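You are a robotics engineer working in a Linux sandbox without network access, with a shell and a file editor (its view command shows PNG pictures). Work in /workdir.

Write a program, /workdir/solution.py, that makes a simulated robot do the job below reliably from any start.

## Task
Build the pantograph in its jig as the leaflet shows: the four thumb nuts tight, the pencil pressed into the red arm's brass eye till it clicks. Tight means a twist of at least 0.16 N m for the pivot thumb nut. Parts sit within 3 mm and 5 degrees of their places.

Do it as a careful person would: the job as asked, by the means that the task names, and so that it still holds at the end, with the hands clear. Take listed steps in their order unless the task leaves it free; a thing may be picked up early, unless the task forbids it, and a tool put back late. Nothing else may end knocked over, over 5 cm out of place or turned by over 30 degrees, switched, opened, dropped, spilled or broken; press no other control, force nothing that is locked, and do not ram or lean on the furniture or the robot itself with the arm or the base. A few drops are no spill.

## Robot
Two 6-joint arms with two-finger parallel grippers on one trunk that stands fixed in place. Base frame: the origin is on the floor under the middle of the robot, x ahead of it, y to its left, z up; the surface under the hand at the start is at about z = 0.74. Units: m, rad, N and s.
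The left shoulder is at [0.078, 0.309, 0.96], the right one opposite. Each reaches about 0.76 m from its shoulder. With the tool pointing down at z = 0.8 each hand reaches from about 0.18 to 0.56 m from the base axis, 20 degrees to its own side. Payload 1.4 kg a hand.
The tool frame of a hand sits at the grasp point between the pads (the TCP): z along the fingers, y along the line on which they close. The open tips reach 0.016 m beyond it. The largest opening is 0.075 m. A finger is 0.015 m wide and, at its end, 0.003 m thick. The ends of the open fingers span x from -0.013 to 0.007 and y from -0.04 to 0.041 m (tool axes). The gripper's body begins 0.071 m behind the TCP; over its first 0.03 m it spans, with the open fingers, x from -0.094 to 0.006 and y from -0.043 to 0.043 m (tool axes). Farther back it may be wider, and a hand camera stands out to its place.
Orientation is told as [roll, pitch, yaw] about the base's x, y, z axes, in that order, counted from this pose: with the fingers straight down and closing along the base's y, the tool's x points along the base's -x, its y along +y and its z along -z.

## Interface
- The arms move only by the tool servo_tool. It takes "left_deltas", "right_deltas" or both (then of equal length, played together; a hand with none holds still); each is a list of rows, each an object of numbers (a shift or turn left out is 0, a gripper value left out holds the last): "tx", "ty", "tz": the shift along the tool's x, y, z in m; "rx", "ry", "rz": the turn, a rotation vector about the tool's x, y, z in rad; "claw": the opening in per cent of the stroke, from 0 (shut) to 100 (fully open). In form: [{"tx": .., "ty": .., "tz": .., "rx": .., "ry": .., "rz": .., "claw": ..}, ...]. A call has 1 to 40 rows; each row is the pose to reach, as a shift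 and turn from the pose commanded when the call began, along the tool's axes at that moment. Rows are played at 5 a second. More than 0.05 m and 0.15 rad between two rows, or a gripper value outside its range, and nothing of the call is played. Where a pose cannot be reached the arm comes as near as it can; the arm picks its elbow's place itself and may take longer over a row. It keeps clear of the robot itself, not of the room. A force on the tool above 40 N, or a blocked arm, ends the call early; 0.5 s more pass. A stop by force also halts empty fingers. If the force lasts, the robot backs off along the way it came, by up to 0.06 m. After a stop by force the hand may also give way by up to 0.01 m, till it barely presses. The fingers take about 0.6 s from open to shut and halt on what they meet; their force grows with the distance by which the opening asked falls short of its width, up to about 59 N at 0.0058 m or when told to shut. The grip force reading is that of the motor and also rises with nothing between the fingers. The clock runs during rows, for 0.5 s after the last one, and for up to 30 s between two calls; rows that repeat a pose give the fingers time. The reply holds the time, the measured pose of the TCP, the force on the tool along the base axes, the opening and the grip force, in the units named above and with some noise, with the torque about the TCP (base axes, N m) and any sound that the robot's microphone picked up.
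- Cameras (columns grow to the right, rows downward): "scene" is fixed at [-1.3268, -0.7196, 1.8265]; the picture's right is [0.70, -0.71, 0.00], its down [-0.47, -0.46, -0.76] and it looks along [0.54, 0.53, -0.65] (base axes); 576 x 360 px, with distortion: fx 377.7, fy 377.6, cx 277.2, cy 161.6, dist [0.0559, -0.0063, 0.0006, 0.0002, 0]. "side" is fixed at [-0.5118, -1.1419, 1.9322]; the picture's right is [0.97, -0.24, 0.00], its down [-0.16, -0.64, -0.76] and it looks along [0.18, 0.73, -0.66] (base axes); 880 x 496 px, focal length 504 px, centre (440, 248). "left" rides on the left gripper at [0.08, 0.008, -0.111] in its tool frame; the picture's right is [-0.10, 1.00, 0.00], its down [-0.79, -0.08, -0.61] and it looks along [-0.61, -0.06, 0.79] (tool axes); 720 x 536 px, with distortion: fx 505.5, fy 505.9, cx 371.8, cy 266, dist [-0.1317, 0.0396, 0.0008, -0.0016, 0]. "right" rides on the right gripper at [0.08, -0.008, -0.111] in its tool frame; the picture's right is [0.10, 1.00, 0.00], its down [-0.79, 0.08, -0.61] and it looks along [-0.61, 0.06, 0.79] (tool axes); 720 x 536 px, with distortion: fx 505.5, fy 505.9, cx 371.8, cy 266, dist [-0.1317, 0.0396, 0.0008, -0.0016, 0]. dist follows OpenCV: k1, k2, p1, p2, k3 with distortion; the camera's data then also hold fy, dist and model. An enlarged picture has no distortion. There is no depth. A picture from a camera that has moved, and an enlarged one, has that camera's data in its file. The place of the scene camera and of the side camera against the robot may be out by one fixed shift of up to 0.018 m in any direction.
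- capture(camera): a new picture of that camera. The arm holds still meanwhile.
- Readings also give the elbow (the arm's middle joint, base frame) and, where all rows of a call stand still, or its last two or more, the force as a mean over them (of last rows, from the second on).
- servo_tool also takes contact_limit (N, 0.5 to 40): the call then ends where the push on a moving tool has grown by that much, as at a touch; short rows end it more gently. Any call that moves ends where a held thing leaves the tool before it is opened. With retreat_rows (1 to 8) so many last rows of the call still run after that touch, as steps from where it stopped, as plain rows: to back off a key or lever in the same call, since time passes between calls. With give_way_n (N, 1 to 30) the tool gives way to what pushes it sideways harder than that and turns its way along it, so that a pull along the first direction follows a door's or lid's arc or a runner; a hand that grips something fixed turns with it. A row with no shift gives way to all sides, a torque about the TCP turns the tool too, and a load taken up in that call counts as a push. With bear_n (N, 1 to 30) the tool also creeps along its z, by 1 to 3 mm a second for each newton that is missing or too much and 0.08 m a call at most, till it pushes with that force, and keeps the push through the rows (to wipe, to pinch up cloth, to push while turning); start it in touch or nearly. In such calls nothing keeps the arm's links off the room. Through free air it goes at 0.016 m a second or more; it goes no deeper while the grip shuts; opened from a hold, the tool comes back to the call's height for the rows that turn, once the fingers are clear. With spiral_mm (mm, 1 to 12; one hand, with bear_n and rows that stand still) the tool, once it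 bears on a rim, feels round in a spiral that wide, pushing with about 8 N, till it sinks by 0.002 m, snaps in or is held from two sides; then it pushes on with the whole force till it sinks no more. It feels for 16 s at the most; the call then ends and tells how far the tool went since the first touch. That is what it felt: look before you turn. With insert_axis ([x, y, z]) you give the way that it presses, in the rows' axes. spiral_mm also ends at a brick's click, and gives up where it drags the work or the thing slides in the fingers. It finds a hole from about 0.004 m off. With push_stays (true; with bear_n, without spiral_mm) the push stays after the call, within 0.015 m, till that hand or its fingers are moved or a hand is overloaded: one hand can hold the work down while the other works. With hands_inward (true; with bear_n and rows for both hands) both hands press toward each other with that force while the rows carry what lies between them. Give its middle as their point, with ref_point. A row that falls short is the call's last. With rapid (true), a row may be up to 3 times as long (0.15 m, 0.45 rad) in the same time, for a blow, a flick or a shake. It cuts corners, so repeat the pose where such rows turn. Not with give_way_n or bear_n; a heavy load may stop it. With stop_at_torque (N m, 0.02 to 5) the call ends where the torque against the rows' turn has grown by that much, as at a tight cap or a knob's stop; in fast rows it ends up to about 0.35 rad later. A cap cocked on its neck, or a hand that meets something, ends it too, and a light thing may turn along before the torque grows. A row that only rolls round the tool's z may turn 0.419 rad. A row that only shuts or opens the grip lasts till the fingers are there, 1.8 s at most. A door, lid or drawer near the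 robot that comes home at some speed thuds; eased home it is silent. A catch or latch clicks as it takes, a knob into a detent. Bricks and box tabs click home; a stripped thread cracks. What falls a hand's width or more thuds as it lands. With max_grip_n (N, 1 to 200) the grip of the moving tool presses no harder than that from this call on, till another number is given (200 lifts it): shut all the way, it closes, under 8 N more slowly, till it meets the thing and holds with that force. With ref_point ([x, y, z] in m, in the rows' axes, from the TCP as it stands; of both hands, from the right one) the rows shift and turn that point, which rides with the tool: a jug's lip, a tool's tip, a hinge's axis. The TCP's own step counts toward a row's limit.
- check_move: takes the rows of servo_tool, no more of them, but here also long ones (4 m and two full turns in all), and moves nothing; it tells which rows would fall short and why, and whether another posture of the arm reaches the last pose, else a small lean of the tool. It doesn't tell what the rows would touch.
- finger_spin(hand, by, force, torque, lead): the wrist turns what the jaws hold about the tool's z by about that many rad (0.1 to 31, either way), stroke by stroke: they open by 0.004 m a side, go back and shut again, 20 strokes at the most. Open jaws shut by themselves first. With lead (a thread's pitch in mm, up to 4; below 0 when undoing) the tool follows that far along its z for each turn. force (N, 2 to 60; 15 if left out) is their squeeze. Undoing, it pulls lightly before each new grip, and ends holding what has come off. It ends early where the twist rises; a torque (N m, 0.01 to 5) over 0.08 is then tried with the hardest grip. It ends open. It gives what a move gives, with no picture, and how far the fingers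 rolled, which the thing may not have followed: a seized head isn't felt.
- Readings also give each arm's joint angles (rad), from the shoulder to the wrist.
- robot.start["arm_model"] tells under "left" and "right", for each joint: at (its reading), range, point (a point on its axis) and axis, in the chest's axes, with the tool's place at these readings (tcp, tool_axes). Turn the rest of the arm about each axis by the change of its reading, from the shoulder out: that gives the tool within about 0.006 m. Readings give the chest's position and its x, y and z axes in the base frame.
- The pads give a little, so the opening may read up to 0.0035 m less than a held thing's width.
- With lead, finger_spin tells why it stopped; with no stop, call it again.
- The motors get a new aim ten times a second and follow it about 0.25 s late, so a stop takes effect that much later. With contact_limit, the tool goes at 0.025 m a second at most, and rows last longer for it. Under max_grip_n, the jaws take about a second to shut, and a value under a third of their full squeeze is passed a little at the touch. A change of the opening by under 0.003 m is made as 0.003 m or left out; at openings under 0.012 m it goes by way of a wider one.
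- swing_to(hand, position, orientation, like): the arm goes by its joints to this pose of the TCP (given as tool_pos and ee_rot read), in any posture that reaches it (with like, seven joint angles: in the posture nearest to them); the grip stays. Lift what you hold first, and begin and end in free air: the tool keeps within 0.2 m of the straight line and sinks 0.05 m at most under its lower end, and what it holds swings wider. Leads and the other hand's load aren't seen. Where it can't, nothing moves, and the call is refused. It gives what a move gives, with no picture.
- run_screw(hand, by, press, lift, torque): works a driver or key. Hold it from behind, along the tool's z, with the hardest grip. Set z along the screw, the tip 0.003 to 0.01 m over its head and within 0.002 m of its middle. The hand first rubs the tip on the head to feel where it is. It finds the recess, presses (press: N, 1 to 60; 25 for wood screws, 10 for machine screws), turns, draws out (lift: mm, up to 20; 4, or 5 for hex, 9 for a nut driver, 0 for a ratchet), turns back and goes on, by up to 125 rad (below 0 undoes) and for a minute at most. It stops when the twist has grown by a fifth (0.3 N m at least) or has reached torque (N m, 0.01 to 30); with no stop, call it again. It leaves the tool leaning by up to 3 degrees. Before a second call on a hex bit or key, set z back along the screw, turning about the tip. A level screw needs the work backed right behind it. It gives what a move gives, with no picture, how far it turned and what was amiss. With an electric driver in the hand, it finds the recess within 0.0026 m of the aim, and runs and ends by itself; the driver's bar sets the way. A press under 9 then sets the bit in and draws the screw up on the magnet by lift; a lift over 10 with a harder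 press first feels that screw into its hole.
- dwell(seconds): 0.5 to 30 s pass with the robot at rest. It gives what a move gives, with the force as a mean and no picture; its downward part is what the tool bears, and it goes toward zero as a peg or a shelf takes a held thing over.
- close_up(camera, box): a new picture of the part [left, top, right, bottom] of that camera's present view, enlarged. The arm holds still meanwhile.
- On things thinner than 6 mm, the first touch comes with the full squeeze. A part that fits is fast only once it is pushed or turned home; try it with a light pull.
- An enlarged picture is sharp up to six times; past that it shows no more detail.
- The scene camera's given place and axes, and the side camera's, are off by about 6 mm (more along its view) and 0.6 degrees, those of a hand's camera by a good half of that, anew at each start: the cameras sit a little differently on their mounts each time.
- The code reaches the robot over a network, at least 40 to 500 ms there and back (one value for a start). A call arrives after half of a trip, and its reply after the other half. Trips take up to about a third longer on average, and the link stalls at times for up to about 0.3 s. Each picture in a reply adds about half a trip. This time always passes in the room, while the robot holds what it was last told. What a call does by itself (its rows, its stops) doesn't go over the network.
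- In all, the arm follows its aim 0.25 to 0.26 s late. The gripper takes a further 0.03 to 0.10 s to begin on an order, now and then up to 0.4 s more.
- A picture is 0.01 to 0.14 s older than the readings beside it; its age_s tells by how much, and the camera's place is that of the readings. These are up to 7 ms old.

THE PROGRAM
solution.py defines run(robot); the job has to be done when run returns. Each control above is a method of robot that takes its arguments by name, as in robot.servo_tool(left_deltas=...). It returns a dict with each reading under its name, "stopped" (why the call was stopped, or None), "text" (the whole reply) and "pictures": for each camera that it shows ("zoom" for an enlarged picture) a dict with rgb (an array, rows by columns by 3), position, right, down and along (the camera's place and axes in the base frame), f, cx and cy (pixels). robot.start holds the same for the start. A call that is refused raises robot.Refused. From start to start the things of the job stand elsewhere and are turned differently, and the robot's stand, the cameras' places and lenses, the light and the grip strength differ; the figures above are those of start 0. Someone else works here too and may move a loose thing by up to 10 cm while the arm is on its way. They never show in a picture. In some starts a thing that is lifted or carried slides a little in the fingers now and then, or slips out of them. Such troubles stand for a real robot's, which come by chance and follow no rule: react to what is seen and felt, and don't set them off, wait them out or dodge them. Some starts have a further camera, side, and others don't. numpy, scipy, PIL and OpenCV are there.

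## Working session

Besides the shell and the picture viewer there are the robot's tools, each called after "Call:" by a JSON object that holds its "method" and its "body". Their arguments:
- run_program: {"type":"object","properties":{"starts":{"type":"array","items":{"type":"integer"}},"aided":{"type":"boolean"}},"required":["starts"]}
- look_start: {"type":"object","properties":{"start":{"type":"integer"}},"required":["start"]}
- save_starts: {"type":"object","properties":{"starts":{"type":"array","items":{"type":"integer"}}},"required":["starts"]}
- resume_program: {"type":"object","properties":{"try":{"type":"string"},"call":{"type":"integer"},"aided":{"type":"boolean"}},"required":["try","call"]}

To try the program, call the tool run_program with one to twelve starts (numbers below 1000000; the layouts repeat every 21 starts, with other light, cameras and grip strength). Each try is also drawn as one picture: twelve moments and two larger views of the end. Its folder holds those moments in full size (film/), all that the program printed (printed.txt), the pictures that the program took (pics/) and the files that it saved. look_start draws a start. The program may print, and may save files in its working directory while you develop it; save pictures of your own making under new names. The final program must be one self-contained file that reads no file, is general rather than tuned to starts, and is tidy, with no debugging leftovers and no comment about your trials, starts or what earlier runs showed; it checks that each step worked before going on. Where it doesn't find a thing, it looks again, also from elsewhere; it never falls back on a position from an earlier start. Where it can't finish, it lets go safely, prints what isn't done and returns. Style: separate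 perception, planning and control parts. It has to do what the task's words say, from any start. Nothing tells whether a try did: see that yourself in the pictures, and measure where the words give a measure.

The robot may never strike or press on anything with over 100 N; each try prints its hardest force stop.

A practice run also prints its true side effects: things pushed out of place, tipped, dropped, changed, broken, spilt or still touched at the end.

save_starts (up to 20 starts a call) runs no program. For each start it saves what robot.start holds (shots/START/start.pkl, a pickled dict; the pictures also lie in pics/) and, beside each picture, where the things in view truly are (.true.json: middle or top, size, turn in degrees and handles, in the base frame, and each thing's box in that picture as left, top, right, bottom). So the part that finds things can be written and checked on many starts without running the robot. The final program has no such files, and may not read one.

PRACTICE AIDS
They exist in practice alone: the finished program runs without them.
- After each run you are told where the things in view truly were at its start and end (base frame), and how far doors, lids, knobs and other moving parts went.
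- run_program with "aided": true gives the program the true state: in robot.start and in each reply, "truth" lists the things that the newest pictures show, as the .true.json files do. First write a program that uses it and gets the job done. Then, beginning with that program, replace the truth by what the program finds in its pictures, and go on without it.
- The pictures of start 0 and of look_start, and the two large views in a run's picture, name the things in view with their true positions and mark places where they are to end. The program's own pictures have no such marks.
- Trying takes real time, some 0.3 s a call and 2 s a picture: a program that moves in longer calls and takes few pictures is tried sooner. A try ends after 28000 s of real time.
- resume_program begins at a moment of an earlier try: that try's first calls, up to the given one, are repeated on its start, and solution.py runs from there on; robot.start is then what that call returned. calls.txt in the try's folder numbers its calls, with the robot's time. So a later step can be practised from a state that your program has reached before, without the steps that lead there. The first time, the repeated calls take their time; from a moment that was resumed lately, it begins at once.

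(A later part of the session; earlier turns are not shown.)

```bash
cd /workdir; cat src/30_vision.py src/35_jig.py src/45_calibration.py
```

```text
# ----------------------------------------------------------------------------
# Perception: pictures, and the fitting of edge models to them
# ----------------------------------------------------------------------------

Fit = namedtuple("Fit", "pose information support count")


def reported_pose(data):
    u, _, vt = np.linalg.svd(np.stack([data["right"], data["down"], data["along"]], 1))
    return pose(data["position"], u @ vt)


class Picture:
    """One picture, with its lens, its camera's pose and what hides parts of it."""

    def __init__(self, data, camera):
        self.rgb, self.pose = np.asarray(data["rgb"]), camera
        self.height, self.width = self.rgb.shape[:2]
        self.f = np.array([data["f"], data.get("fy", data["f"])])
        self.centre = np.array([data["cx"], data["cy"]]) - 0.5
        self.dist = np.array(data.get("dist", np.zeros(5)), float)
        self.smooth = cv2.GaussianBlur(self.rgb.astype(np.float32), (0, 0), 0.8)
        self.hidden = np.zeros((self.height, self.width), np.uint8)
        self.blockers = []

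    @property
    def eye(self):
        return self.pose[:3, 3]

    def project(self, points):
        p = (np.asarray(points, float) - self.eye) @ self.pose[:3, :3]
        xy = p[..., :2] / np.maximum(p[..., 2:], 1e-3)
        x, y = xy[..., 0], xy[..., 1]
        r2 = np.minimum(x * x + y * y, 1.5)
        k1, k2, p1, p2, k3 = self.dist
        gain = 1 + r2 * (k1 + r2 * (k2 + r2 * k3))
        near = r2 < 1.5
        bent = np.stack([x * gain + near * (2 * p1 * x * y + p2 * (r2 + 2 * x * x)),
                         y * gain + near * (2 * p2 * x * y + p1 * (r2 + 2 * y * y))], -1)
        return self.centre + self.f * bent

    def rays(self, pixels):
        K = np.array([[self.f[0], 0, self.centre[0]], [0, self.f[1], self.centre[1]], [0, 0, 1]])
        xy = cv2.undistortPointsIter(np.array(pixels, float).reshape(-1, 1, 2), K, self.dist,
                                     None, None, (3, 30, 1e-8)).reshape(-1, 2)
        return unit(np.c_[xy, np.ones(len(xy))]) @ self.pose[:3, :3].T

    def on_level(self, pixels, z):
        rays = self.rays(pixels)
        return self.eye + rays * ((z - self.eye[2]) / np.minimum(rays[:, 2], -1e-3))[:, None]

    def scale(self, point):
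        """Pixels per metre at a point."""
        return self.f[0] / max((point - self.eye) @ self.pose[:3, 2], 0.02)

    def shows(self, pixels, border=2):
        at = np.round(np.clip(pixels, -9, 9999)).astype(int)
        u, v = at[..., 0], at[..., 1]
        inside = (u >= border) & (v >= border) & (u < self.width - border) & (v < self.height - border)
        return inside & (self.hidden[np.clip(v, 0, self.height - 1), np.clip(u, 0, self.width - 1)] == 0)

    def sees(self, points):
        seen = self.shows(self.project(points))
        for solid in self.blockers:
            seen &= ~solid.hides(points, self.eye, -0.0003)
        return seen

    def sample(self, image, pixels):
        at = np.asarray(pixels, np.float32).reshape(len(pixels), -1, 2)
        found = cv2.remap(image, at[..., 0], at[..., 1], cv2.INTER_LINEAR, borderMode=cv2.BORDER_REPLICATE)
        return found.reshape(np.shape(pixels)[:-1] + image.shape[2:])

    def colours(self, pixels):
        return self.sample(self.smooth, pixels)

    def paint(self, mask, points, grow=0):
        """Fills the convex outline of some points in a mask."""
        ahead = (points - self.eye) @ self.pose[:3, 2] > 0.005
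        if ahead.sum() >= 3:
            outline = cv2.convexHull(np.clip(self.project(points[ahead]), -4000, 4000).astype(np.float32))
            outline = np.round(outline * 4).astype(np.int32)
            cv2.fillConvexPoly(mask, outline, 1, shift=2)
            if grow >= 1:
                cv2.polylines(mask, [outline], True, 1, int(2 * grow), shift=2)
        return mask

    def without(self, solids=(), grow=3, blockers=()):
        """A copy in which the outlines of some solids are hidden, and all that lies behind the blockers."""
        other = copy.copy(self)
        other.hidden, other.blockers = self.hidden.copy(), self.blockers + list(blockers)
        for solid in solids:
            other.paint(other.hidden, solid.corners, grow)
        return other


def seek_edges(picture, edges, T, reach):
    """Looks across each model edge for the picture's edge, up to reach pixels away."""
    edges = some(edges, picture.sees(apply(T, edges.point)))
    placed = moved(edges, T)
    at = picture.project(placed.point)
    along = unit(picture.project(placed.point + placed.tangent * 1e-4) - at)
    normal = np.c_[-along[:, 1], along[:, 0]]
    inward = picture.project(placed.point + placed.inward * 1e-4) - at
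    normal *= np.where((normal * inward).sum(1) < 0, -1, 1)[:, None]
    keep = picture.shows(at + 2 * normal) & picture.shows(at - 2 * normal)
    if not keep.any():
        return np.zeros((0, 3)), np.zeros((0, 2)), np.zeros((0, 2)), np.zeros(0)
    at, normal, along, colour = at[keep], normal[keep], along[keep], edges.colour[keep]
    steps = np.arange(-reach - 2, reach + 2.01, 0.5)
    track = at[:, None] + normal[:, None] * steps[:, None]
    values = sum(picture.colours(track + k * along[:, None]) for k in (-1, 0, 1)) / 3
    slope = np.gradient(values, 0.5, axis=1) / np.sqrt(values.mean(2, keepdims=True) + 10)
    strength = np.where(colour.any(1)[:, None], np.einsum("nsc,nc->ns", slope, colour), np.linalg.norm(slope, axis=2))
    strength *= picture.shows(track, 0)
    peak = np.zeros(strength.shape, bool)
    peak[:, 2:-2] = (strength[:, 2:-2] >= strength[:, 1:-3]) & (strength[:, 2:-2] > strength[:, 3:-1])
    merit = np.sqrt(np.maximum(strength, 0)) * peak * np.exp(-0.6 * (steps / reach) ** 2)
    best, rows = merit.argmax(1), np.arange(len(at))
    top = strength[rows, best] * peak[rows, best]
    mass = np.maximum(strength - 0.6 * top[:, None], 0) * (abs(steps - steps[best, None]) <= 1.5)
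    offset = (mass * steps).sum(1) / (mass.sum(1) + 1e-9)
    return edges.point[keep], at + normal * offset[:, None], normal, np.clip((top - 0.15) / 0.35, 0, 1)


def fit_edges(views, T, covariance, reaches, prior=None, noise=0.5, swell=0.0001):
    """Fits one pose to views: pairs of a picture and a model that maps the eye to its visible edges.

    All edges may seem to lie too far in or out together, by about swell.
    """
    prior = T if prior is None else prior
    stiffness = np.linalg.inv(covariance)
    information, support, count = np.zeros((6, 6)), 0.0, 0
    for reach in reaches:
        found = [seek_edges(picture, model(apply(inv(T), picture.eye)), T, reach) for picture, model in views]
        count = sum(len(f[0]) for f in found)
        if count < 6:
            return Fit(prior, np.zeros((6, 6)), 0.0, count)
        for tolerance in (0.6, 0.35, 0.25):
            rows, misses, weights, swellings = [], [], [], []
            for (picture, _), (points, pixels, normal, weight) in zip(views, found):
                at = picture.project(apply(T, points) + np.vstack([0 * X, T[:3, :3].T * 1e-5])[:, None])
                slope = ((at[1:] - at[0]) * normal).sum(2).T / 1e-5
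                rows.append(np.c_[slope, np.cross(points, slope)])
                misses.append(((pixels - at[0]) * normal).sum(1))
                weights.append(weight)
                swellings.append(np.linalg.norm(slope, axis=1) * swell)
            J, miss, weight, swelling = map(np.concatenate, (rows, misses, weights, swellings))
            limit = max(reach * tolerance, 0.5)
            trust = weight / (1 + (miss / limit) ** 2) ** 2 / max(noise, reach / 4) ** 2
            shared = trust * swelling
            weighted = J.T * trust - np.outer(J.T @ shared, shared) / (1 + shared @ swelling)
            information = weighted @ J
            step = np.linalg.solve(information + stiffness, weighted @ miss - stiffness @ to_twist(inv(prior) @ T))
            T = T @ from_twist(step)
        support = float(np.mean((weight > 0.3) & (abs(miss - J @ step) < max(1.0, reach / 3))))
    return Fit(T, information, support, count)


def narrowing(first, last=2):
    """Search reaches from first down to last pixels."""
    last = float(np.clip(last, 2, 20))
    first = float(np.clip(first, last, 50))
    return [int(round(r)) for r in np.geomspace(first, last, 2 + int(np.log(first / last) / 0.45))]

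WOOD = (1, 0.3, 0)


def jig_edges(taken=()):
    parts = [line_edges(a, b, BOARD.mean(0) - (a + b) / 2, int(norm(b - a) / 0.009), WOOD, 0.02)
             for a, b in zip(BOARD, np.roll(BOARD, -1, 0))]
    parts += [outline_edges(square(SEAT[s], 0.0184), 6, DARK) for s in POST_SEATS if s not in taken]
    parts += [ring_edges(screw, 0.005, 12, DARK) for screw in SCREWS]
    parts.append(ring_edges(SEAT["pencil"], 0.0058, 14, DARK))
    if "anchor" not in taken:
        parts.append(outline_edges(square(SEAT["anchor"], 0.0325), 8, DARK))
    return join(parts)


def dark_spots(picture):
    """Pixels of small dark spots that lie in light wood."""
    red = picture.smooth[..., 0]
    around = cv2.morphologyEx(red, cv2.MORPH_CLOSE, np.ones((45, 45), np.uint8))
    count, labels, stats, centres = cv2.connectedComponentsWithStats((red < 0.76 * around).astype(np.uint8))
    spots = []
    for (_, _, w, h, area), centre in zip(stats[1:], centres[1:]):
        place = picture.on_level(centre, TABLE + JIG_THICKNESS)[0]
        size = area / picture.scale(place) ** 2
        if not 1.5e-5 < size < 1.5e-3 or max(w, h) > 3.5 * min(w, h):
            continue
        a = np.arange(16) * np.pi / 8
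        ring = picture.colours(centre + (0.8 * np.array([w, h]) + 3) * np.c_[np.cos(a), np.sin(a)])
        wood = (ring[:, 0] > 1.15 * ring[:, 2]) & (ring[:, 1] > 0.68 * ring[:, 0]) & (ring[:, 0] > ring[:, 1])
        if wood.mean() > 0.55:
            spots.append(centre)
    return np.array(spots).reshape(-1, 2)


def detect_jig(picture):
    """Finds the jig without a guess: its pose as this picture's camera pose has it, or None."""
    spots = dark_spots(picture)
    if len(spots) < 3:
        return None
    marks = np.vstack([list(SEAT.values()), SCREWS])
    seen = picture.on_level(spots, TABLE + JIG_THICKNESS) @ [1, 1j, 0]
    known = marks @ [1, 1j, 0]
    guesses = {}
    for i, j in itertools.combinations(range(len(seen)), 2):
        for k, m in itertools.permutations(range(len(known)), 2):
            turn = (seen[j] - seen[i]) / (known[m] - known[k])
            if abs(abs(turn) - 1) > 0.22 or abs(np.angle(turn)) > 0.9:
                continue
            gaps = abs(seen[:, None] - (seen[i] + (known - known[k]) * turn))
            pairs = tuple((int(s), n) for n, s in enumerate(gaps.argmin(0)) if gaps[s, n] < 0.018)
            if len(pairs) >= 3:
                origin = seen[i] - known[k] * turn
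                guesses[pairs] = pose((origin.real, origin.imag, TABLE + JIG_THICKNESS), rz(np.angle(turn)))
    edges, best = jig_edges(), None
    for pairs in sorted(guesses, key=len, reverse=True)[:10]:
        T, (s, n) = guesses[pairs], np.array(pairs).T
        for _ in range(4):
            at = picture.project(apply(T, marks[n]))
            J = np.stack([(picture.project(apply(T @ from_twist(d * 1e-5), marks[n])) - at).ravel() / 1e-5
                          for d in np.eye(6)], 1)
            miss = spots[s] - at
            trust = np.repeat(1 / (9 + 0.2 * (miss ** 2).sum(1)), 2)
            stiffness = np.linalg.inv(spread(0.04, 0.06))
            T = T @ from_twist(np.linalg.solve(J.T @ (J * trust[:, None]) + stiffness, J.T @ (trust * miss.ravel())
                                               - stiffness @ to_twist(inv(guesses[pairs]) @ T)))
        fit = fit_edges([(picture, lambda eye: edges)], T, spread(0.03, 0.08), (12, 8, 5, 3, 2))
        if fit.support > 0.6 and fit.count > 60 and (best is None or fit.support > best.support):
            best = fit
        if best and best.support > 0.85:
            break
    return best

# ----------------------------------------------------------------------------
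# Perception: where a hand truly is. A Kalman filter learns from the pictures how each
# arm differs from its readings.
# ----------------------------------------------------------------------------

PLAY = np.array([3.7, 1, 1, 1, 2, 1.4]) / 1000
WORK_POINT = np.array([0.42, 0, 0.8])


class Calibration:
    """Joint offsets, flex under weight, gear play, base and camera poses, and a local remainder."""
    OFFSET, FLEX, SLACK, BASE, CAMERA, LOCAL = (slice(6 * k, 6 * k + 6) for k in range(6))
    LOCAL_SPREAD = spread(0.0015, 0.0025)

    def __init__(self, chain, mount):
        self.chain, self.mount = chain, mount
        self.x = np.zeros(36)
        self.x[self.FLEX] = np.array([0, 0.6, 0.3, 3, 3, 0]) / 1000
        self.x[self.SLACK] = np.array([3.7, 0.9, 0, 0, 2, 1.4]) / 1000
        self.P = np.diag(np.r_[15, 25, 25, 55, 40, 55, 0.1, 0.6, 1.5, 4, 4, 0.1, 0.8, 0.5, 0.5, 0.7, 0.7, 0.5,
                               40, 40, 8, 7, 7, 50, 3, 3, 3, 6, 6, 6, np.zeros(6)] ** 2) / 1e6
        self.P[self.LOCAL, self.LOCAL] = self.LOCAL_SPREAD
        self.last = self.last_fix = None

    def base(self, x):
        return pose(WORK_POINT) @ from_twist(x[self.BASE]) @ pose(-WORK_POINT)

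    def tool(self, q, slack, x=None, weight=None):
        x = self.x if x is None else x
        weight = self.chain.weight(q) if weight is None else weight
        T = self.base(x) @ self.chain.tool(q + x[self.OFFSET] + x[self.FLEX] * weight + x[self.SLACK] * slack)
        return pose(T[:3, 3] + x[self.LOCAL][:3], rot(x[self.LOCAL][3:]) @ T[:3, :3])

    def camera(self, q, slack, x=None, weight=None):
        x = self.x if x is None else x
        return self.tool(q, slack, x, weight) @ self.mount @ from_twist(x[self.CAMERA])

    def motors(self, T):
        """The readings at which the tool stands at T, with the gear play centred; T may hold many poses."""
        x, T = self.x, np.array(T)
        T[..., :3, 3] -= x[self.LOCAL][:3]
        T[..., :3, :3] = rot(-x[self.LOCAL][3:]) @ T[..., :3, :3]
        q = self.chain.joints(inv(self.base(x)) @ T) - x[self.OFFSET]
        if q.ndim > 1:
            return q - x[self.FLEX] * (0, 10, 5.5, 0.4, 0, 0)
        return q - x[self.FLEX] * self.chain.weight(q - x[self.FLEX] * self.chain.weight(q))

    def drift(self, q):
        """Forgets the local remainder by as much as the hand has moved."""
        T = self.chain.tool(q)
        step = to_twist(inv(T if self.last is None else self.last) @ T)
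        keep = np.exp(-0.03 - (norm(step[:3]) + 0.15 * norm(step[3:])) / 0.4)
        self.last = T
        scale = np.ones(36)
        scale[self.LOCAL] = keep
        self.x, self.P = self.x * scale, self.P * np.outer(scale, scale)
        self.P[self.LOCAL, self.LOCAL] += (1 - keep ** 2) * self.LOCAL_SPREAD

    def sensitivity(self, q, slack, body):
        """How a body's apparent pose, in its own axes, changes with each parameter."""
        weight = self.chain.weight(q)
        seen = inv(self.camera(q, slack, self.x, weight)) @ body
        columns = [inv(body) @ self.camera(q, slack, self.x + 1e-6 * d, weight) @ seen for d in np.eye(36)]
        return -1e6 * np.array([(T[0, 3], T[1, 3], T[2, 3], T[2, 1], T[0, 2], T[1, 0]) for T in columns]).T

    def doubt(self, H):
        return H @ self.P @ H.T

    def learn(self, H, covariance, miss, information):
        """Takes in a fit that was made with the prior covariance and ended miss away from the prior."""
        stiffness = np.linalg.inv(covariance)
        gain = self.P @ H.T @ stiffness
        self.x = self.x + gain @ miss
        self.P = self.P - gain @ (covariance - np.linalg.inv(stiffness + information)) @ gain.T
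        self.P = (self.P + self.P.T) / 2

    def observe(self, H, miss, noise):
        gain = self.P @ H.T @ np.linalg.inv(self.doubt(H) + noise)
        self.x, self.P = self.x + gain @ miss, self.P - gain @ H @ self.P
        self.P = (self.P + self.P.T) / 2
```

```bash
cd /workdir; cat src/40_parts.py src/50_scene.py
```

```text
# ----------------------------------------------------------------------------
# Perception: finding loose things by their colours and outlines
# ----------------------------------------------------------------------------

# Limits on the logarithms of a pixel's light, red, blue (each over green) and cyan (blue over red),
# all against the table's. A material may have several sets of limits.
MATERIALS = {
    "black": ({"light": (-9, -0.25), "red": (0.09, 0.38), "blue": (-0.05, 0.4)},
              {"light": (-9, -0.62), "red": (0.01, 0.54), "blue": (-0.22, 0.4), "cyan": (-9, 0.08)}),
    "white": ({"light": (-0.4, 9), "red": (0.1, 0.37), "blue": (-0.04, 0.4)},),
    "steel": ({"light": (-0.6, 9), "red": (0.08, 0.38), "blue": (-0.05, 0.4)},),
    "teal": ({"light": (-9, 0.3), "cyan": (0.075, 0.7), "red": (-0.7, 0.05), "blue": (-0.06, 0.28)},),
    "blue": ({"red": (-0.9, 0.12), "blue": (0.28, 9)},),
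    "red": ({"red": (0.6, 9), "blue": (-0.09, 0.4)},),
    "yellow": ({"light": (0, 9), "red": (0.08, 0.5), "blue": (-9, -0.24)},),
    "gold": ({"red": (0.1, 1.0), "blue": (-9, -0.45)}, {"red": (0.08, 0.42), "blue": (-9, -0.27)}),
    "brown": ({"light": (-9, 0.2), "red": (0.47, 0.85), "blue": (-0.55, -0.08)},),
    "wood": ({"light": (-0.4, 9), "red": (0.15, 0.52), "blue": (-0.27, -0.04)},),
    "table": ({"light": (-0.7, 9), "red": (-0.08, 0.09), "blue": (-0.14, 0.14), "cyan": (-0.2, 0.1)},),
}
USUAL_TABLE = np.array([115, 148, 125])
Finding = namedtuple("Finding", "kind pose score")
Match = namedtuple("Match", "gain cover pose")


def table_colour(picture):
    colours = picture.smooth[::4, ::4][picture.hidden[::4, ::4] == 0]
    red, green, blue = colours.T
    table = colours[(green > 1.1 * red) & (green > 1.02 * blue) & (blue > 0.85 * red) & (green > 50)]
    return np.median(table, 0) if len(table) > 600 else None


class Materials(dict):
    """For each material, how well each pixel fits it: from 0 to 1, and 0 where hidden."""

    def __init__(self, picture, table):
        red, green, blue = np.log((picture.smooth + 4) / (table + 4)).astype(np.float32).transpose(2, 0, 1)
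        glare = np.clip((picture.smooth[..., 1] - 215) / 40, 0, 1)
        self.channels = {"light": green, "red": red - green, "blue": (blue - green) * (1 + 0.7 * glare), "cyan": blue - red}
        self.visible = (picture.hidden == 0).astype(np.float32)

    def __missing__(self, stuff):
        fits = [np.minimum.reduce([np.minimum(self.channels[name] - low, high - self.channels[name])
                                   / (0.25 if name == "light" else 0.06) for name, (low, high) in limits.items()])
                for limits in MATERIALS[stuff]]
        self[stuff] = np.clip(0.5 + np.maximum.reduce(fits), 0, 1) * self.visible
        return self[stuff]


def window(image, low, high):
    """A part of an image, with zeros beyond its border."""
    return cv2.warpAffine(image, np.array([[1.0, 0, -low[0]], [0, 1, -low[1]]]), tuple(map(int, high - low)),
                          flags=cv2.INTER_NEAREST)


def match_outline(picture, materials, shape, T, reach=0):
    """How well a shape covers its materials, at the best shift within reach pixels, and its pose there."""
    pieces = [(piece.stuff, piece.solid.at(T)) for piece in shape.pieces if piece.solid]
    middle = pieces[0][1].middle
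    rim = int(np.clip(0.004 * picture.scale(middle), 3, 14))
    at = np.clip(picture.project(apply(T, shape.corners)), -300, 1000)
    low, high = at.min(0).astype(int) - rim - 1, at.max(0).astype(int) + rim + 2
    labels = np.zeros((high - low)[::-1], np.uint8)
    stuffs = list(dict.fromkeys(stuff for stuff, _ in pieces))
    for stuff, solid in sorted(pieces, key=lambda piece: -norm(piece[1].middle - picture.eye)):
        outline = cv2.convexHull(((picture.project(solid.corners) - low) * 4).round().astype(np.int32))
        cv2.fillConvexPoly(labels, outline, 1 + stuffs.index(stuff), shift=2)
    gain = 0
    ground = np.maximum(*(window(materials[stuff], low - reach, high + reach) for stuff in ("table", "wood")))
    for label, stuff in enumerate(stuffs, 1):
        inside = (labels == label).astype(np.float32)
        around = cv2.dilate(inside, np.ones((2 * rim + 1, 2 * rim + 1), np.uint8)) * (labels == 0)
        image = window(materials[stuff], low - reach, high + reach)
        gain += (cv2.matchTemplate(image, inside - 0.4 * around, cv2.TM_CCORR)
                 - 0.5 * cv2.matchTemplate(ground * (1 - image), inside, cv2.TM_CCORR))
    _, best, _, place = cv2.minMaxLoc(gain)
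    point = picture.on_level(picture.project(middle) + place - reach, middle[2])[0]
    return Match(best, best / (1 + np.count_nonzero(labels)), shifted(T, point - middle))


def surrounded(picture, materials, centre, radius, stuff):
    """The share of a material on a visible circle of pixels."""
    pixels = centre + radius * ring_edges(0, 1, 48).point[:, :2]
    shown = picture.shows(pixels)
    return picture.sample(materials[stuff], pixels)[shown].sum() / max(shown.sum(), 20)


@functools.cache
def resting_poses(kind):
    """The ways in which a thing may rest on a floor at z = 0, with its main piece over the origin."""
    steps = np.arange(24) * np.pi / 12
    turns = [rz(a) for a in steps[:{"thumb nut": 1, "pencil": 0, "post holder": 12}.get(kind, 6)]]
    tilts = {"pivot post": (1.57, 1.05), "tracer post": (1.57, 1.05), "anchor block": (1.57,), "pencil": (1.75, 1.35)}
    turns += [rz(a) @ ry(tilt) for a in steps for tilt in tilts.get(kind, ())]
    shape = SHAPES[kind]
    return [pose(-R @ shape.solids[0].middle * (1, 1, 0) - Z * (shape.corners @ R[2]).min(), R) for R in turns]


def in_own_axes(T, shift, turn, about):
    """The covariance of T's twist, from deviations in the base's axes at one of its points."""
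    carry = adjoint(inv(T) @ pose(apply(T, about)))
    return carry @ spread(shift, turn) @ carry.T


def refine(picture, shape, T, reach, rise=0.0004, tilt=0.03):
    covariance = in_own_axes(T, (0.01, 0.01, rise), (tilt, tilt, 0.2), shape.solids[0].middle)
    return fit_edges([(picture, shape.edges)], T, covariance, narrowing(reach, 3 * shape.roughness * picture.scale(T[:3, 3])))


def blobs(mask):
    mask = cv2.morphologyEx(mask.astype(np.uint8), cv2.MORPH_OPEN, np.ones((3, 3), np.uint8))
    count, labels, stats, centres = cv2.connectedComponentsWithStats(mask)
    return [(labels == k, stats[k], centres[k]) for k in np.argsort(-stats[:, 4])[:40] if k and stats[k, 4] > 40]


def rate(picture, materials, kind, fit):
    """How much a fitted pose explains, and how far it can be believed."""
    shape = SHAPES[kind]
    shown = picture.shows(picture.project(apply(fit.pose, shape.corners))).mean()
    rare = 0.3 < fit.pose[2, 2] < 0.9 or (kind == "anchor block" and fit.pose[2, 2] < 0.9)
    match = match_outline(picture, materials, shape, fit.pose, 1)
    return (match.gain * (0.5 + fit.support) * (0.85 if rare else 1),
            Finding(kind, fit.pose, min(0.6 * match.cover + 0.4 * fit.support * shown, 0.25 + fit.support)))


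def best_pose(picture, materials, kind, pixel, floor, reach):
    """Tries all ways of resting for a thing whose main piece shows near a pixel."""
    shape, matches = SHAPES[kind], []
    for rest in resting_poses(kind):
        point = picture.on_level(pixel, floor + apply(rest, shape.solids[0].middle)[2])[0]
        matches.append(match_outline(picture, materials, shape, shifted(rest, (*point[:2], floor)), reach))
    matches.sort(key=lambda match: -match.gain)
    if matches[0].cover < 0.3:
        return None
    tried = matches[:2]
    for tilted in (lambda T: T[2, 2] > 0.9, lambda T: abs(T[2, 2]) < 0.3):
        tried += [m for m in matches[2:] if tilted(m.pose) and m.gain > 0.75 * matches[0].gain][:1]
    scale = picture.scale(matches[0].pose[:3, 3])
    fits = [refine(picture, shape, m.pose, max(3, 0.0025 * scale), tilt=0.02 if m.pose[2, 2] > 0.9 else 0.08) for m in tried]
    return max((rate(picture, materials, kind, fit) for fit in fits), key=lambda rated: rated[0])[1]


def find_compact(picture, materials, kind, floor_at, known=()):
    """Finds things of a kind that is about as long as wide. floor_at maps a pixel to the floor under it."""
    shape, found = SHAPES[kind], []
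    main = shape.solids[0]
    explained = np.zeros_like(picture.hidden)
    for solid in known:
        picture.paint(explained, solid.corners, 2)
    for _ in range(3):
        before = len(found)
        for _, (_, _, width, height, area), centre in blobs((materials[shape.pieces[0].stuff] > 0.5) & (explained == 0)):
            floor, ground = floor_at(centre)
            size = picture.scale(picture.on_level(centre, floor)[0]) * main.radius
            if not 0.4 < area / size ** 2 < 9 or max(width, height) > 8 * size:
                continue
            ground = "brown" if kind == "pencil in stand" else ground
            if ground is None or surrounded(picture, materials, centre, max(width, height) / 2 + 0.3 * size, ground) < 0.2:
                continue
            reach = int(max(0.5 * size, max(width, height) / 2 - 0.5 * size))
            finding = best_pose(picture, materials, kind, centre, floor, reach)
            if finding and finding.score > 0.6:
                found.append(finding)
                picture.paint(explained, apply(finding.pose, shape.corners), 3)
        if len(found) == before:
            break
    return found


def find_bars(picture, materials, kind, top):
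    """Finds the arms of a kind whose top faces lie about at a given height."""
    shape, found = SHAPES[kind], []
    stuff, half = materials[shape.pieces[0].stuff], shape.pieces[0].half[0]
    for mask, _, _ in blobs(stuff > 0.5)[:4]:
        points = picture.on_level(np.argwhere(mask)[::7, ::-1], top - 0.001)
        middle = np.median(points, 0)
        for _ in range(3):
            _, sizes, axes = np.linalg.svd(points - points.mean(0), full_matrices=False)
            aside = abs((points - middle) @ axes[1])
            points, middle = points[aside <= max(0.013, np.median(aside))], points.mean(0)
        length, width = sizes[:2] / np.sqrt(len(points))
        if length < 0.014 or not 0.003 < width < 0.009:
            continue
        axis = -axes[0] * np.sign(axes[0, 0])
        along = np.arange(-0.35, 0.35, 0.002)
        pixels = picture.project(middle + axis * along[:, None, None] + axes[1] * np.array([-0.0055, 0.0055])[:, None])
        profile = (2 * picture.sample(stuff, pixels).max(1) - 1) * picture.shows(pixels).all(1)
        apart = abs(along - along[:, None])
        score = (np.where(apart < half, 1, -1.0 * (apart < half + 0.02)) * profile).sum(1)
        best = score.argmax()
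        if (score > score[best] - 1.5).sum() > 8 or score[best] < 22:
            continue
        T = pose((middle + axis * along[best]) * (1, 1, 0) + Z * (top - ARM_THICKNESS), rz(heading(axis)))
        fit = refine(picture, shape, T, 0.003 * picture.scale(middle), tilt=0.01)
        if fit.support > 0.7:
            T = fit.pose
            if kind == "pencil arm":
                ends = apply(T, [[(side * PITCH, y, ARM_THICKNESS) for y in (-0.006, 0.006)] for side in (1, -1)])
                red = (2 * picture.sample(stuff, picture.project(ends)).mean(1) - 1) * picture.shows(picture.project(ends)).all(1)
                T = T @ pose(R=rz(np.pi * (red[0] > red[1] + 0.5)))
            found.append(Finding(kind, T, fit.support * min(1.0, 0.5 + score[best] * 0.0006 / half)))
    return found


def find_things(picture, materials, floor_at, kinds, ignored=()):
    """Finds things of some kinds. Large ones come first, as their colours also fit smaller ones."""
    found = []
    for kind in BARS + ("post holder", "pencil in stand", "anchor block", "tracer post", "pivot post", "thumb nut", "pencil"):
        if kind in kinds or kind == "anchor arm":
            known = [solid for finding in found for solid in SHAPES[finding.kind].at(finding.pose)
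                     if finding.kind != "post holder"] + list(ignored)
            found += (find_bars(picture, materials, kind, REST_TOP + ARM_THICKNESS) if kind in BARS
                      else find_compact(picture, materials, kind, floor_at, known))
    return found

# ----------------------------------------------------------------------------
# Perception: the scene as it is known, kept up to date from the hand cameras
# ----------------------------------------------------------------------------

class Thing:
    def __init__(self, kind, T, score=1.0):
        self.kind, self.pose, self.score = kind, T, score
        self.seat = None

    @property
    def shape(self):
        return SHAPES[self.kind]

    @property
    def solids(self):
        return self.shape.at(self.pose)

    @property
    def middle(self):
        return self.solids[0].middle

    def matches(self, finding):
        apart = apply(inv(self.pose), apply(finding.pose, self.shape.solids[0].middle)) - self.shape.solids[0].middle
        return finding.kind == self.kind and norm(apart * ((0.1, 1, 1) if self.kind in BARS else 1)) < 0.016


def pixel_doubt(picture, T, covariance, points):
    """How far, in pixels, the visible points of a body may lie from where they are expected."""
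    at = picture.project(apply(T, points))
    J = np.stack([picture.project(apply(T @ from_twist(d * 1e-5), points)) - at for d in np.eye(6)], -1) / 1e-5
    variance = np.einsum("nak,kl,nal->n", J, covariance, J)[picture.shows(at)]
    return float(np.sqrt(np.percentile(variance, 80))) if len(variance) else 0.0


class Scene:
    GRID = np.stack(np.meshgrid(np.arange(-0.348, 0.65, 0.004), np.arange(-0.748, 0.95, 0.004), -JIG_THICKNESS,
                                indexing="ij"), -1)[:, :, 0]

    def __init__(self):
        self.jig = None
        self.things = []
        self.table_colours = {}
        self.seen_table, self.seen_white = np.zeros((2, *self.GRID.shape[:2]), bool)

    def loose(self, *kinds):
        return sorted((thing for thing in self.things if thing.kind in kinds and thing.seat is None),
                      key=lambda thing: -thing.score)

    def seated(self, seat):
        return next((thing for thing in self.things if thing.seat == seat), None)

    def on_board(self, point):
        place = apply(inv(self.jig), point)[:2]
        return bool((BOARD[0, :2] < place).all() and (place < BOARD[2, :2]).all())

    def fixtures(self):
        """The jig, its prop, and the rails under the arms that lie on their rest."""
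        solids = SHAPES["board"].at(self.jig @ pose(BOARD.mean(0))) + SHAPES["prop"].at(self.jig @ PROP)
        for thing in self.loose(*BARS):
            if not self.on_board(thing.middle):
                solids += [SHAPES["rail"].solids[0].at(thing.pose @ pose(X * x)) for x in (-0.045, 0.045)]
        return solids

    def paper(self):
        """The cells of the table that the leaflet covers."""
        covered = self.seen_white & ~self.seen_table & (self.GRID[..., 0] > BOARD[2, 0] + 0.02)
        covered = cv2.morphologyEx(covered.astype(np.uint8), cv2.MORPH_CLOSE, np.ones((15, 15), np.uint8))
        return cv2.morphologyEx(covered * ~self.seen_table, cv2.MORPH_OPEN, np.ones((13, 13), np.uint8)) > 0

    def view(self, arm, data):
        """A picture from where the camera truly is, with the gripper masked."""
        arm.calibration.drift(arm.q)
        picture, tool = Picture(data, arm.calibration.camera(arm.q, arm.slack)), arm.pose
        if arm.held:
            arm.held.pose = tool @ arm.hold
        return picture.without([solid.at(tool) for solid in fingers(arm.opening) + [RAIL]], picture.f[0] / 100)

    def materials(self, arm, picture):
        colour = table_colour(picture) if picture.dist.any() or arm.name not in self.table_colours else None
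        if colour is not None:
            self.table_colours[arm.name] = colour
        return Materials(picture, self.table_colours.get(arm.name, USUAL_TABLE))

    def locate_hand(self, arm, picture):
        """Corrects the arm's calibration, and the picture's pose, by the jig's edges."""
        calibration, found = arm.calibration, None
        edges = jig_edges([thing.seat for thing in self.things])
        if self.jig is None:
            found = detect_jig(picture)
            if found is None:
                return False
            self.jig = pose([*found.pose[:2, 3], TABLE + JIG_THICKNESS], rz(heading(found.pose[:, 0])))
        H = calibration.sensitivity(arm.q, arm.slack, self.jig)
        covariance = calibration.doubt(H) + spread(0.0001, 0.0003)
        reach, guess = 2.5 * pixel_doubt(picture, self.jig, covariance, edges.point), self.jig
        if found or calibration.last_fix is None or reach > picture.f[0] / 12:
            found = found or detect_jig(picture)
            if found is None:
                return False
            reach, guess = 4, found.pose
        hiding = [solid for thing in self.things for solid in thing.solids] + SHAPES["prop"].at(self.jig @ PROP)
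        fit = fit_edges([(picture.without(hiding, picture.f[0] / 120), lambda eye: edges)], guess, covariance,
                        narrowing(max(reach, picture.f[0] / 80)), self.jig)
        if fit.support < 0.6 or fit.count < 25:
            return False
        calibration.learn(H, covariance, to_twist(inv(self.jig) @ fit.pose), fit.information)
        calibration.last_fix = fit
        picture.pose = self.jig @ inv(fit.pose) @ picture.pose
        return True

    def floor_at(self, picture, pixel):
        """The height and the material of what a small thing at a pixel would stand on."""
        point = picture.on_level(pixel, self.jig[2, 3] + 0.012)[0]
        place = apply(inv(self.jig), point)[:2]
        if self.on_board(point):
            return self.jig[2, 3], "wood"
        return TABLE, "table" if (WORK_AREA[0] < place).all() and (place < WORK_AREA[1]).all() else None

    def search(self, arm, picture, kinds):
        """Takes in the things of some kinds that a picture shows, and returns them. Drops those that have gone."""
        materials = self.materials(arm, picture)
        built = [solid for thing in self.things if thing.seat or thing is arm.held for solid in thing.solids]
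        found = find_things(picture, materials, lambda pixel: self.floor_at(picture, pixel), kinds,
                            built + SHAPES["prop"].at(self.jig @ PROP))
        found, seen = [self.sunk(picture, finding) for finding in found], []
        for thing in self.loose(*kinds):
            if thing is not arm.held and not any(map(thing.matches, found)) and self.has_gone(thing, picture, materials):
                self.things.remove(thing)
        for finding in found:
            distance = norm(finding.pose[:3, 3] - picture.eye)
            score = finding.score - 0.3 * distance
            if distance > 0.5:
                continue
            known = next((thing for thing in self.things if thing.matches(finding)), None)
            if known is None:
                known = Thing(finding.kind, finding.pose, score)
                self.things.append(known)
            if known.seat is None and known is not arm.held and score > known.score - 0.03:
                known.pose, known.score = finding.pose, score
                seen.append(known)
        pixels = picture.project(apply(self.jig, self.GRID))
        shown = picture.shows(pixels)
        self.seen_table |= shown & (picture.sample(materials["table"], pixels) > 0.9)
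        self.seen_white |= shown & (picture.sample(materials["white"], pixels) > 0.6)
        return seen

    def sunk(self, picture, finding):
        """A post that seems to stand over a socket stands lower, with its foot in it or, if square to it, its block."""
        if finding.kind not in POSTS or finding.pose[2, 2] < 0.9:
            return finding
        middle = apply(finding.pose, SHAPES[finding.kind].solids[0].middle)
        square_on = abs(wrap(heading((inv(self.jig) @ finding.pose)[:, 0]), np.pi / 2)) < 0.1
        point = picture.on_level(picture.project(middle), middle[2] - (0.016 if square_on else 0.008))[0]
        sockets = apply(self.jig, [SEAT[seat] for seat in POST_SEATS])
        if abs(sockets - point)[:, :2].max(1).min() > 0.007:
            return finding
        return finding._replace(pose=shifted(finding.pose, point - middle))

    def has_gone(self, thing, picture, materials):
        others = [solid for other in self.things if other is not thing for solid in other.solids]
        if picture.without(blockers=others).sees(apply(thing.pose, thing.shape.skin)).mean() < 0.8:
            return False
        reach = int(0.005 * picture.scale(thing.middle))
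        return match_outline(picture, materials, thing.shape, thing.pose, reach).cover < 0.3

    def measure(self, picture, thing, T, rise=0.003, tilt=0.04, reach=0.002):
        """Fits a thing near T, as this camera sees it."""
        others = [solid for other in self.things if other is not thing for solid in other.solids]
        return refine(picture.without(blockers=others), thing.shape, T, reach * picture.scale(T[:3, 3]), rise, tilt)

    def measure_seated(self, picture, thing, place):
        """Fits a thing in its place, at the height at which it fits best."""
        others = [solid for other in self.things if other is not thing and other.seat for solid in other.solids]
        picture = picture.without(blockers=others + self.fixtures()[:1])
        scale, fits = picture.scale(place[:3, 3]), []
        for rise in (0, 0.003, 0.006, 0.009, 0.014):
            T = shifted(place, Z * rise)
            slant = 0.01 if thing.kind in BARS else 0.03
            covariance = in_own_axes(T, (0.0007, 0.0007, 0.002), slant, thing.shape.middle)
            fits.append(fit_edges([(picture, thing.shape.edges)], T, covariance,
                                  narrowing(max(0.0025 * scale, 5), 3 * thing.shape.roughness * scale)))
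        return max(fits, key=lambda fit: fit.support * min(fit.count, 30))


def tool_picture(arm, data):
    """A picture in the tool's frame."""
    calibration = arm.calibration
    return Picture(data, calibration.mount @ from_twist(calibration.x[Calibration.CAMERA])).without([RAIL])


def locate_fingers(arm, pictures):
    """Corrects the camera's mount by the fingers' edges in pairs of a picture and the opening."""
    views = [(tool_picture(arm, data), lambda eye, edges=finger_edges(opening): edges) for data, opening in pictures]
    H = np.zeros((6, 36))
    H[:, Calibration.CAMERA] = -adjoint(views[0][0].pose)
    covariance = arm.calibration.doubt(H) + spread(0.0001, 0.0003)
    fit = fit_edges(views, np.eye(4), covariance, (24, 16, 12, 8, 5, 3, 2, 2), noise=0.8)
    if fit.support > 0.6:
        arm.calibration.learn(H, covariance, to_twist(fit.pose), fit.information)
    return fit.support > 0.6


def locate_held(arm, data):
    """Fits the held thing's pose in the tool's frame. It can slide and swing between the pads, and a round one can roll."""
    shape, hold, grasp = arm.held.shape, arm.hold, arm.grasp
    picture = tool_picture(arm, data).without(blockers=fingers(grasp.width + 0.0008))
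    pad = apply(hold, grasp.point)
    across = hold[:3, 0] if arm.held.kind in BARS else unit(np.cross(Y, pad - picture.eye))
    scale = picture.scale(hold[:3, 3])

    def fit_from(slide, swing, shift, turn):
        covariance = in_own_axes(hold, (shift, 0.0004, shift), (0.008, turn, 0.008), grasp.point)
        covariance[5, 5] += (0.12 * grasp.round * (len(symmetries_of(arm.held.kind)) == 4)) ** 2
        guess = shifted(turned(hold, Y * swing, pad), across * slide)
        return fit_edges([(picture, shape.edges)], guess, covariance, narrowing(0.004 * scale, 3 * shape.roughness * scale), hold)

    near = fit_from(0, 0, 0.0015, 0.05)
    swings = (0,) if near.support > 0.7 else (0, -0.2, 0.2, -0.4, 0.4)
    far = max((fit_from(slide, swing, 0.004, 0.2) for slide in np.linspace(-0.01, 0.01, 5) for swing in swings),
              key=lambda fit: fit.support * fit.count ** 0.5)
    return far if far.support * far.count ** 0.5 > 1.06 * near.support * near.count ** 0.5 else near
```

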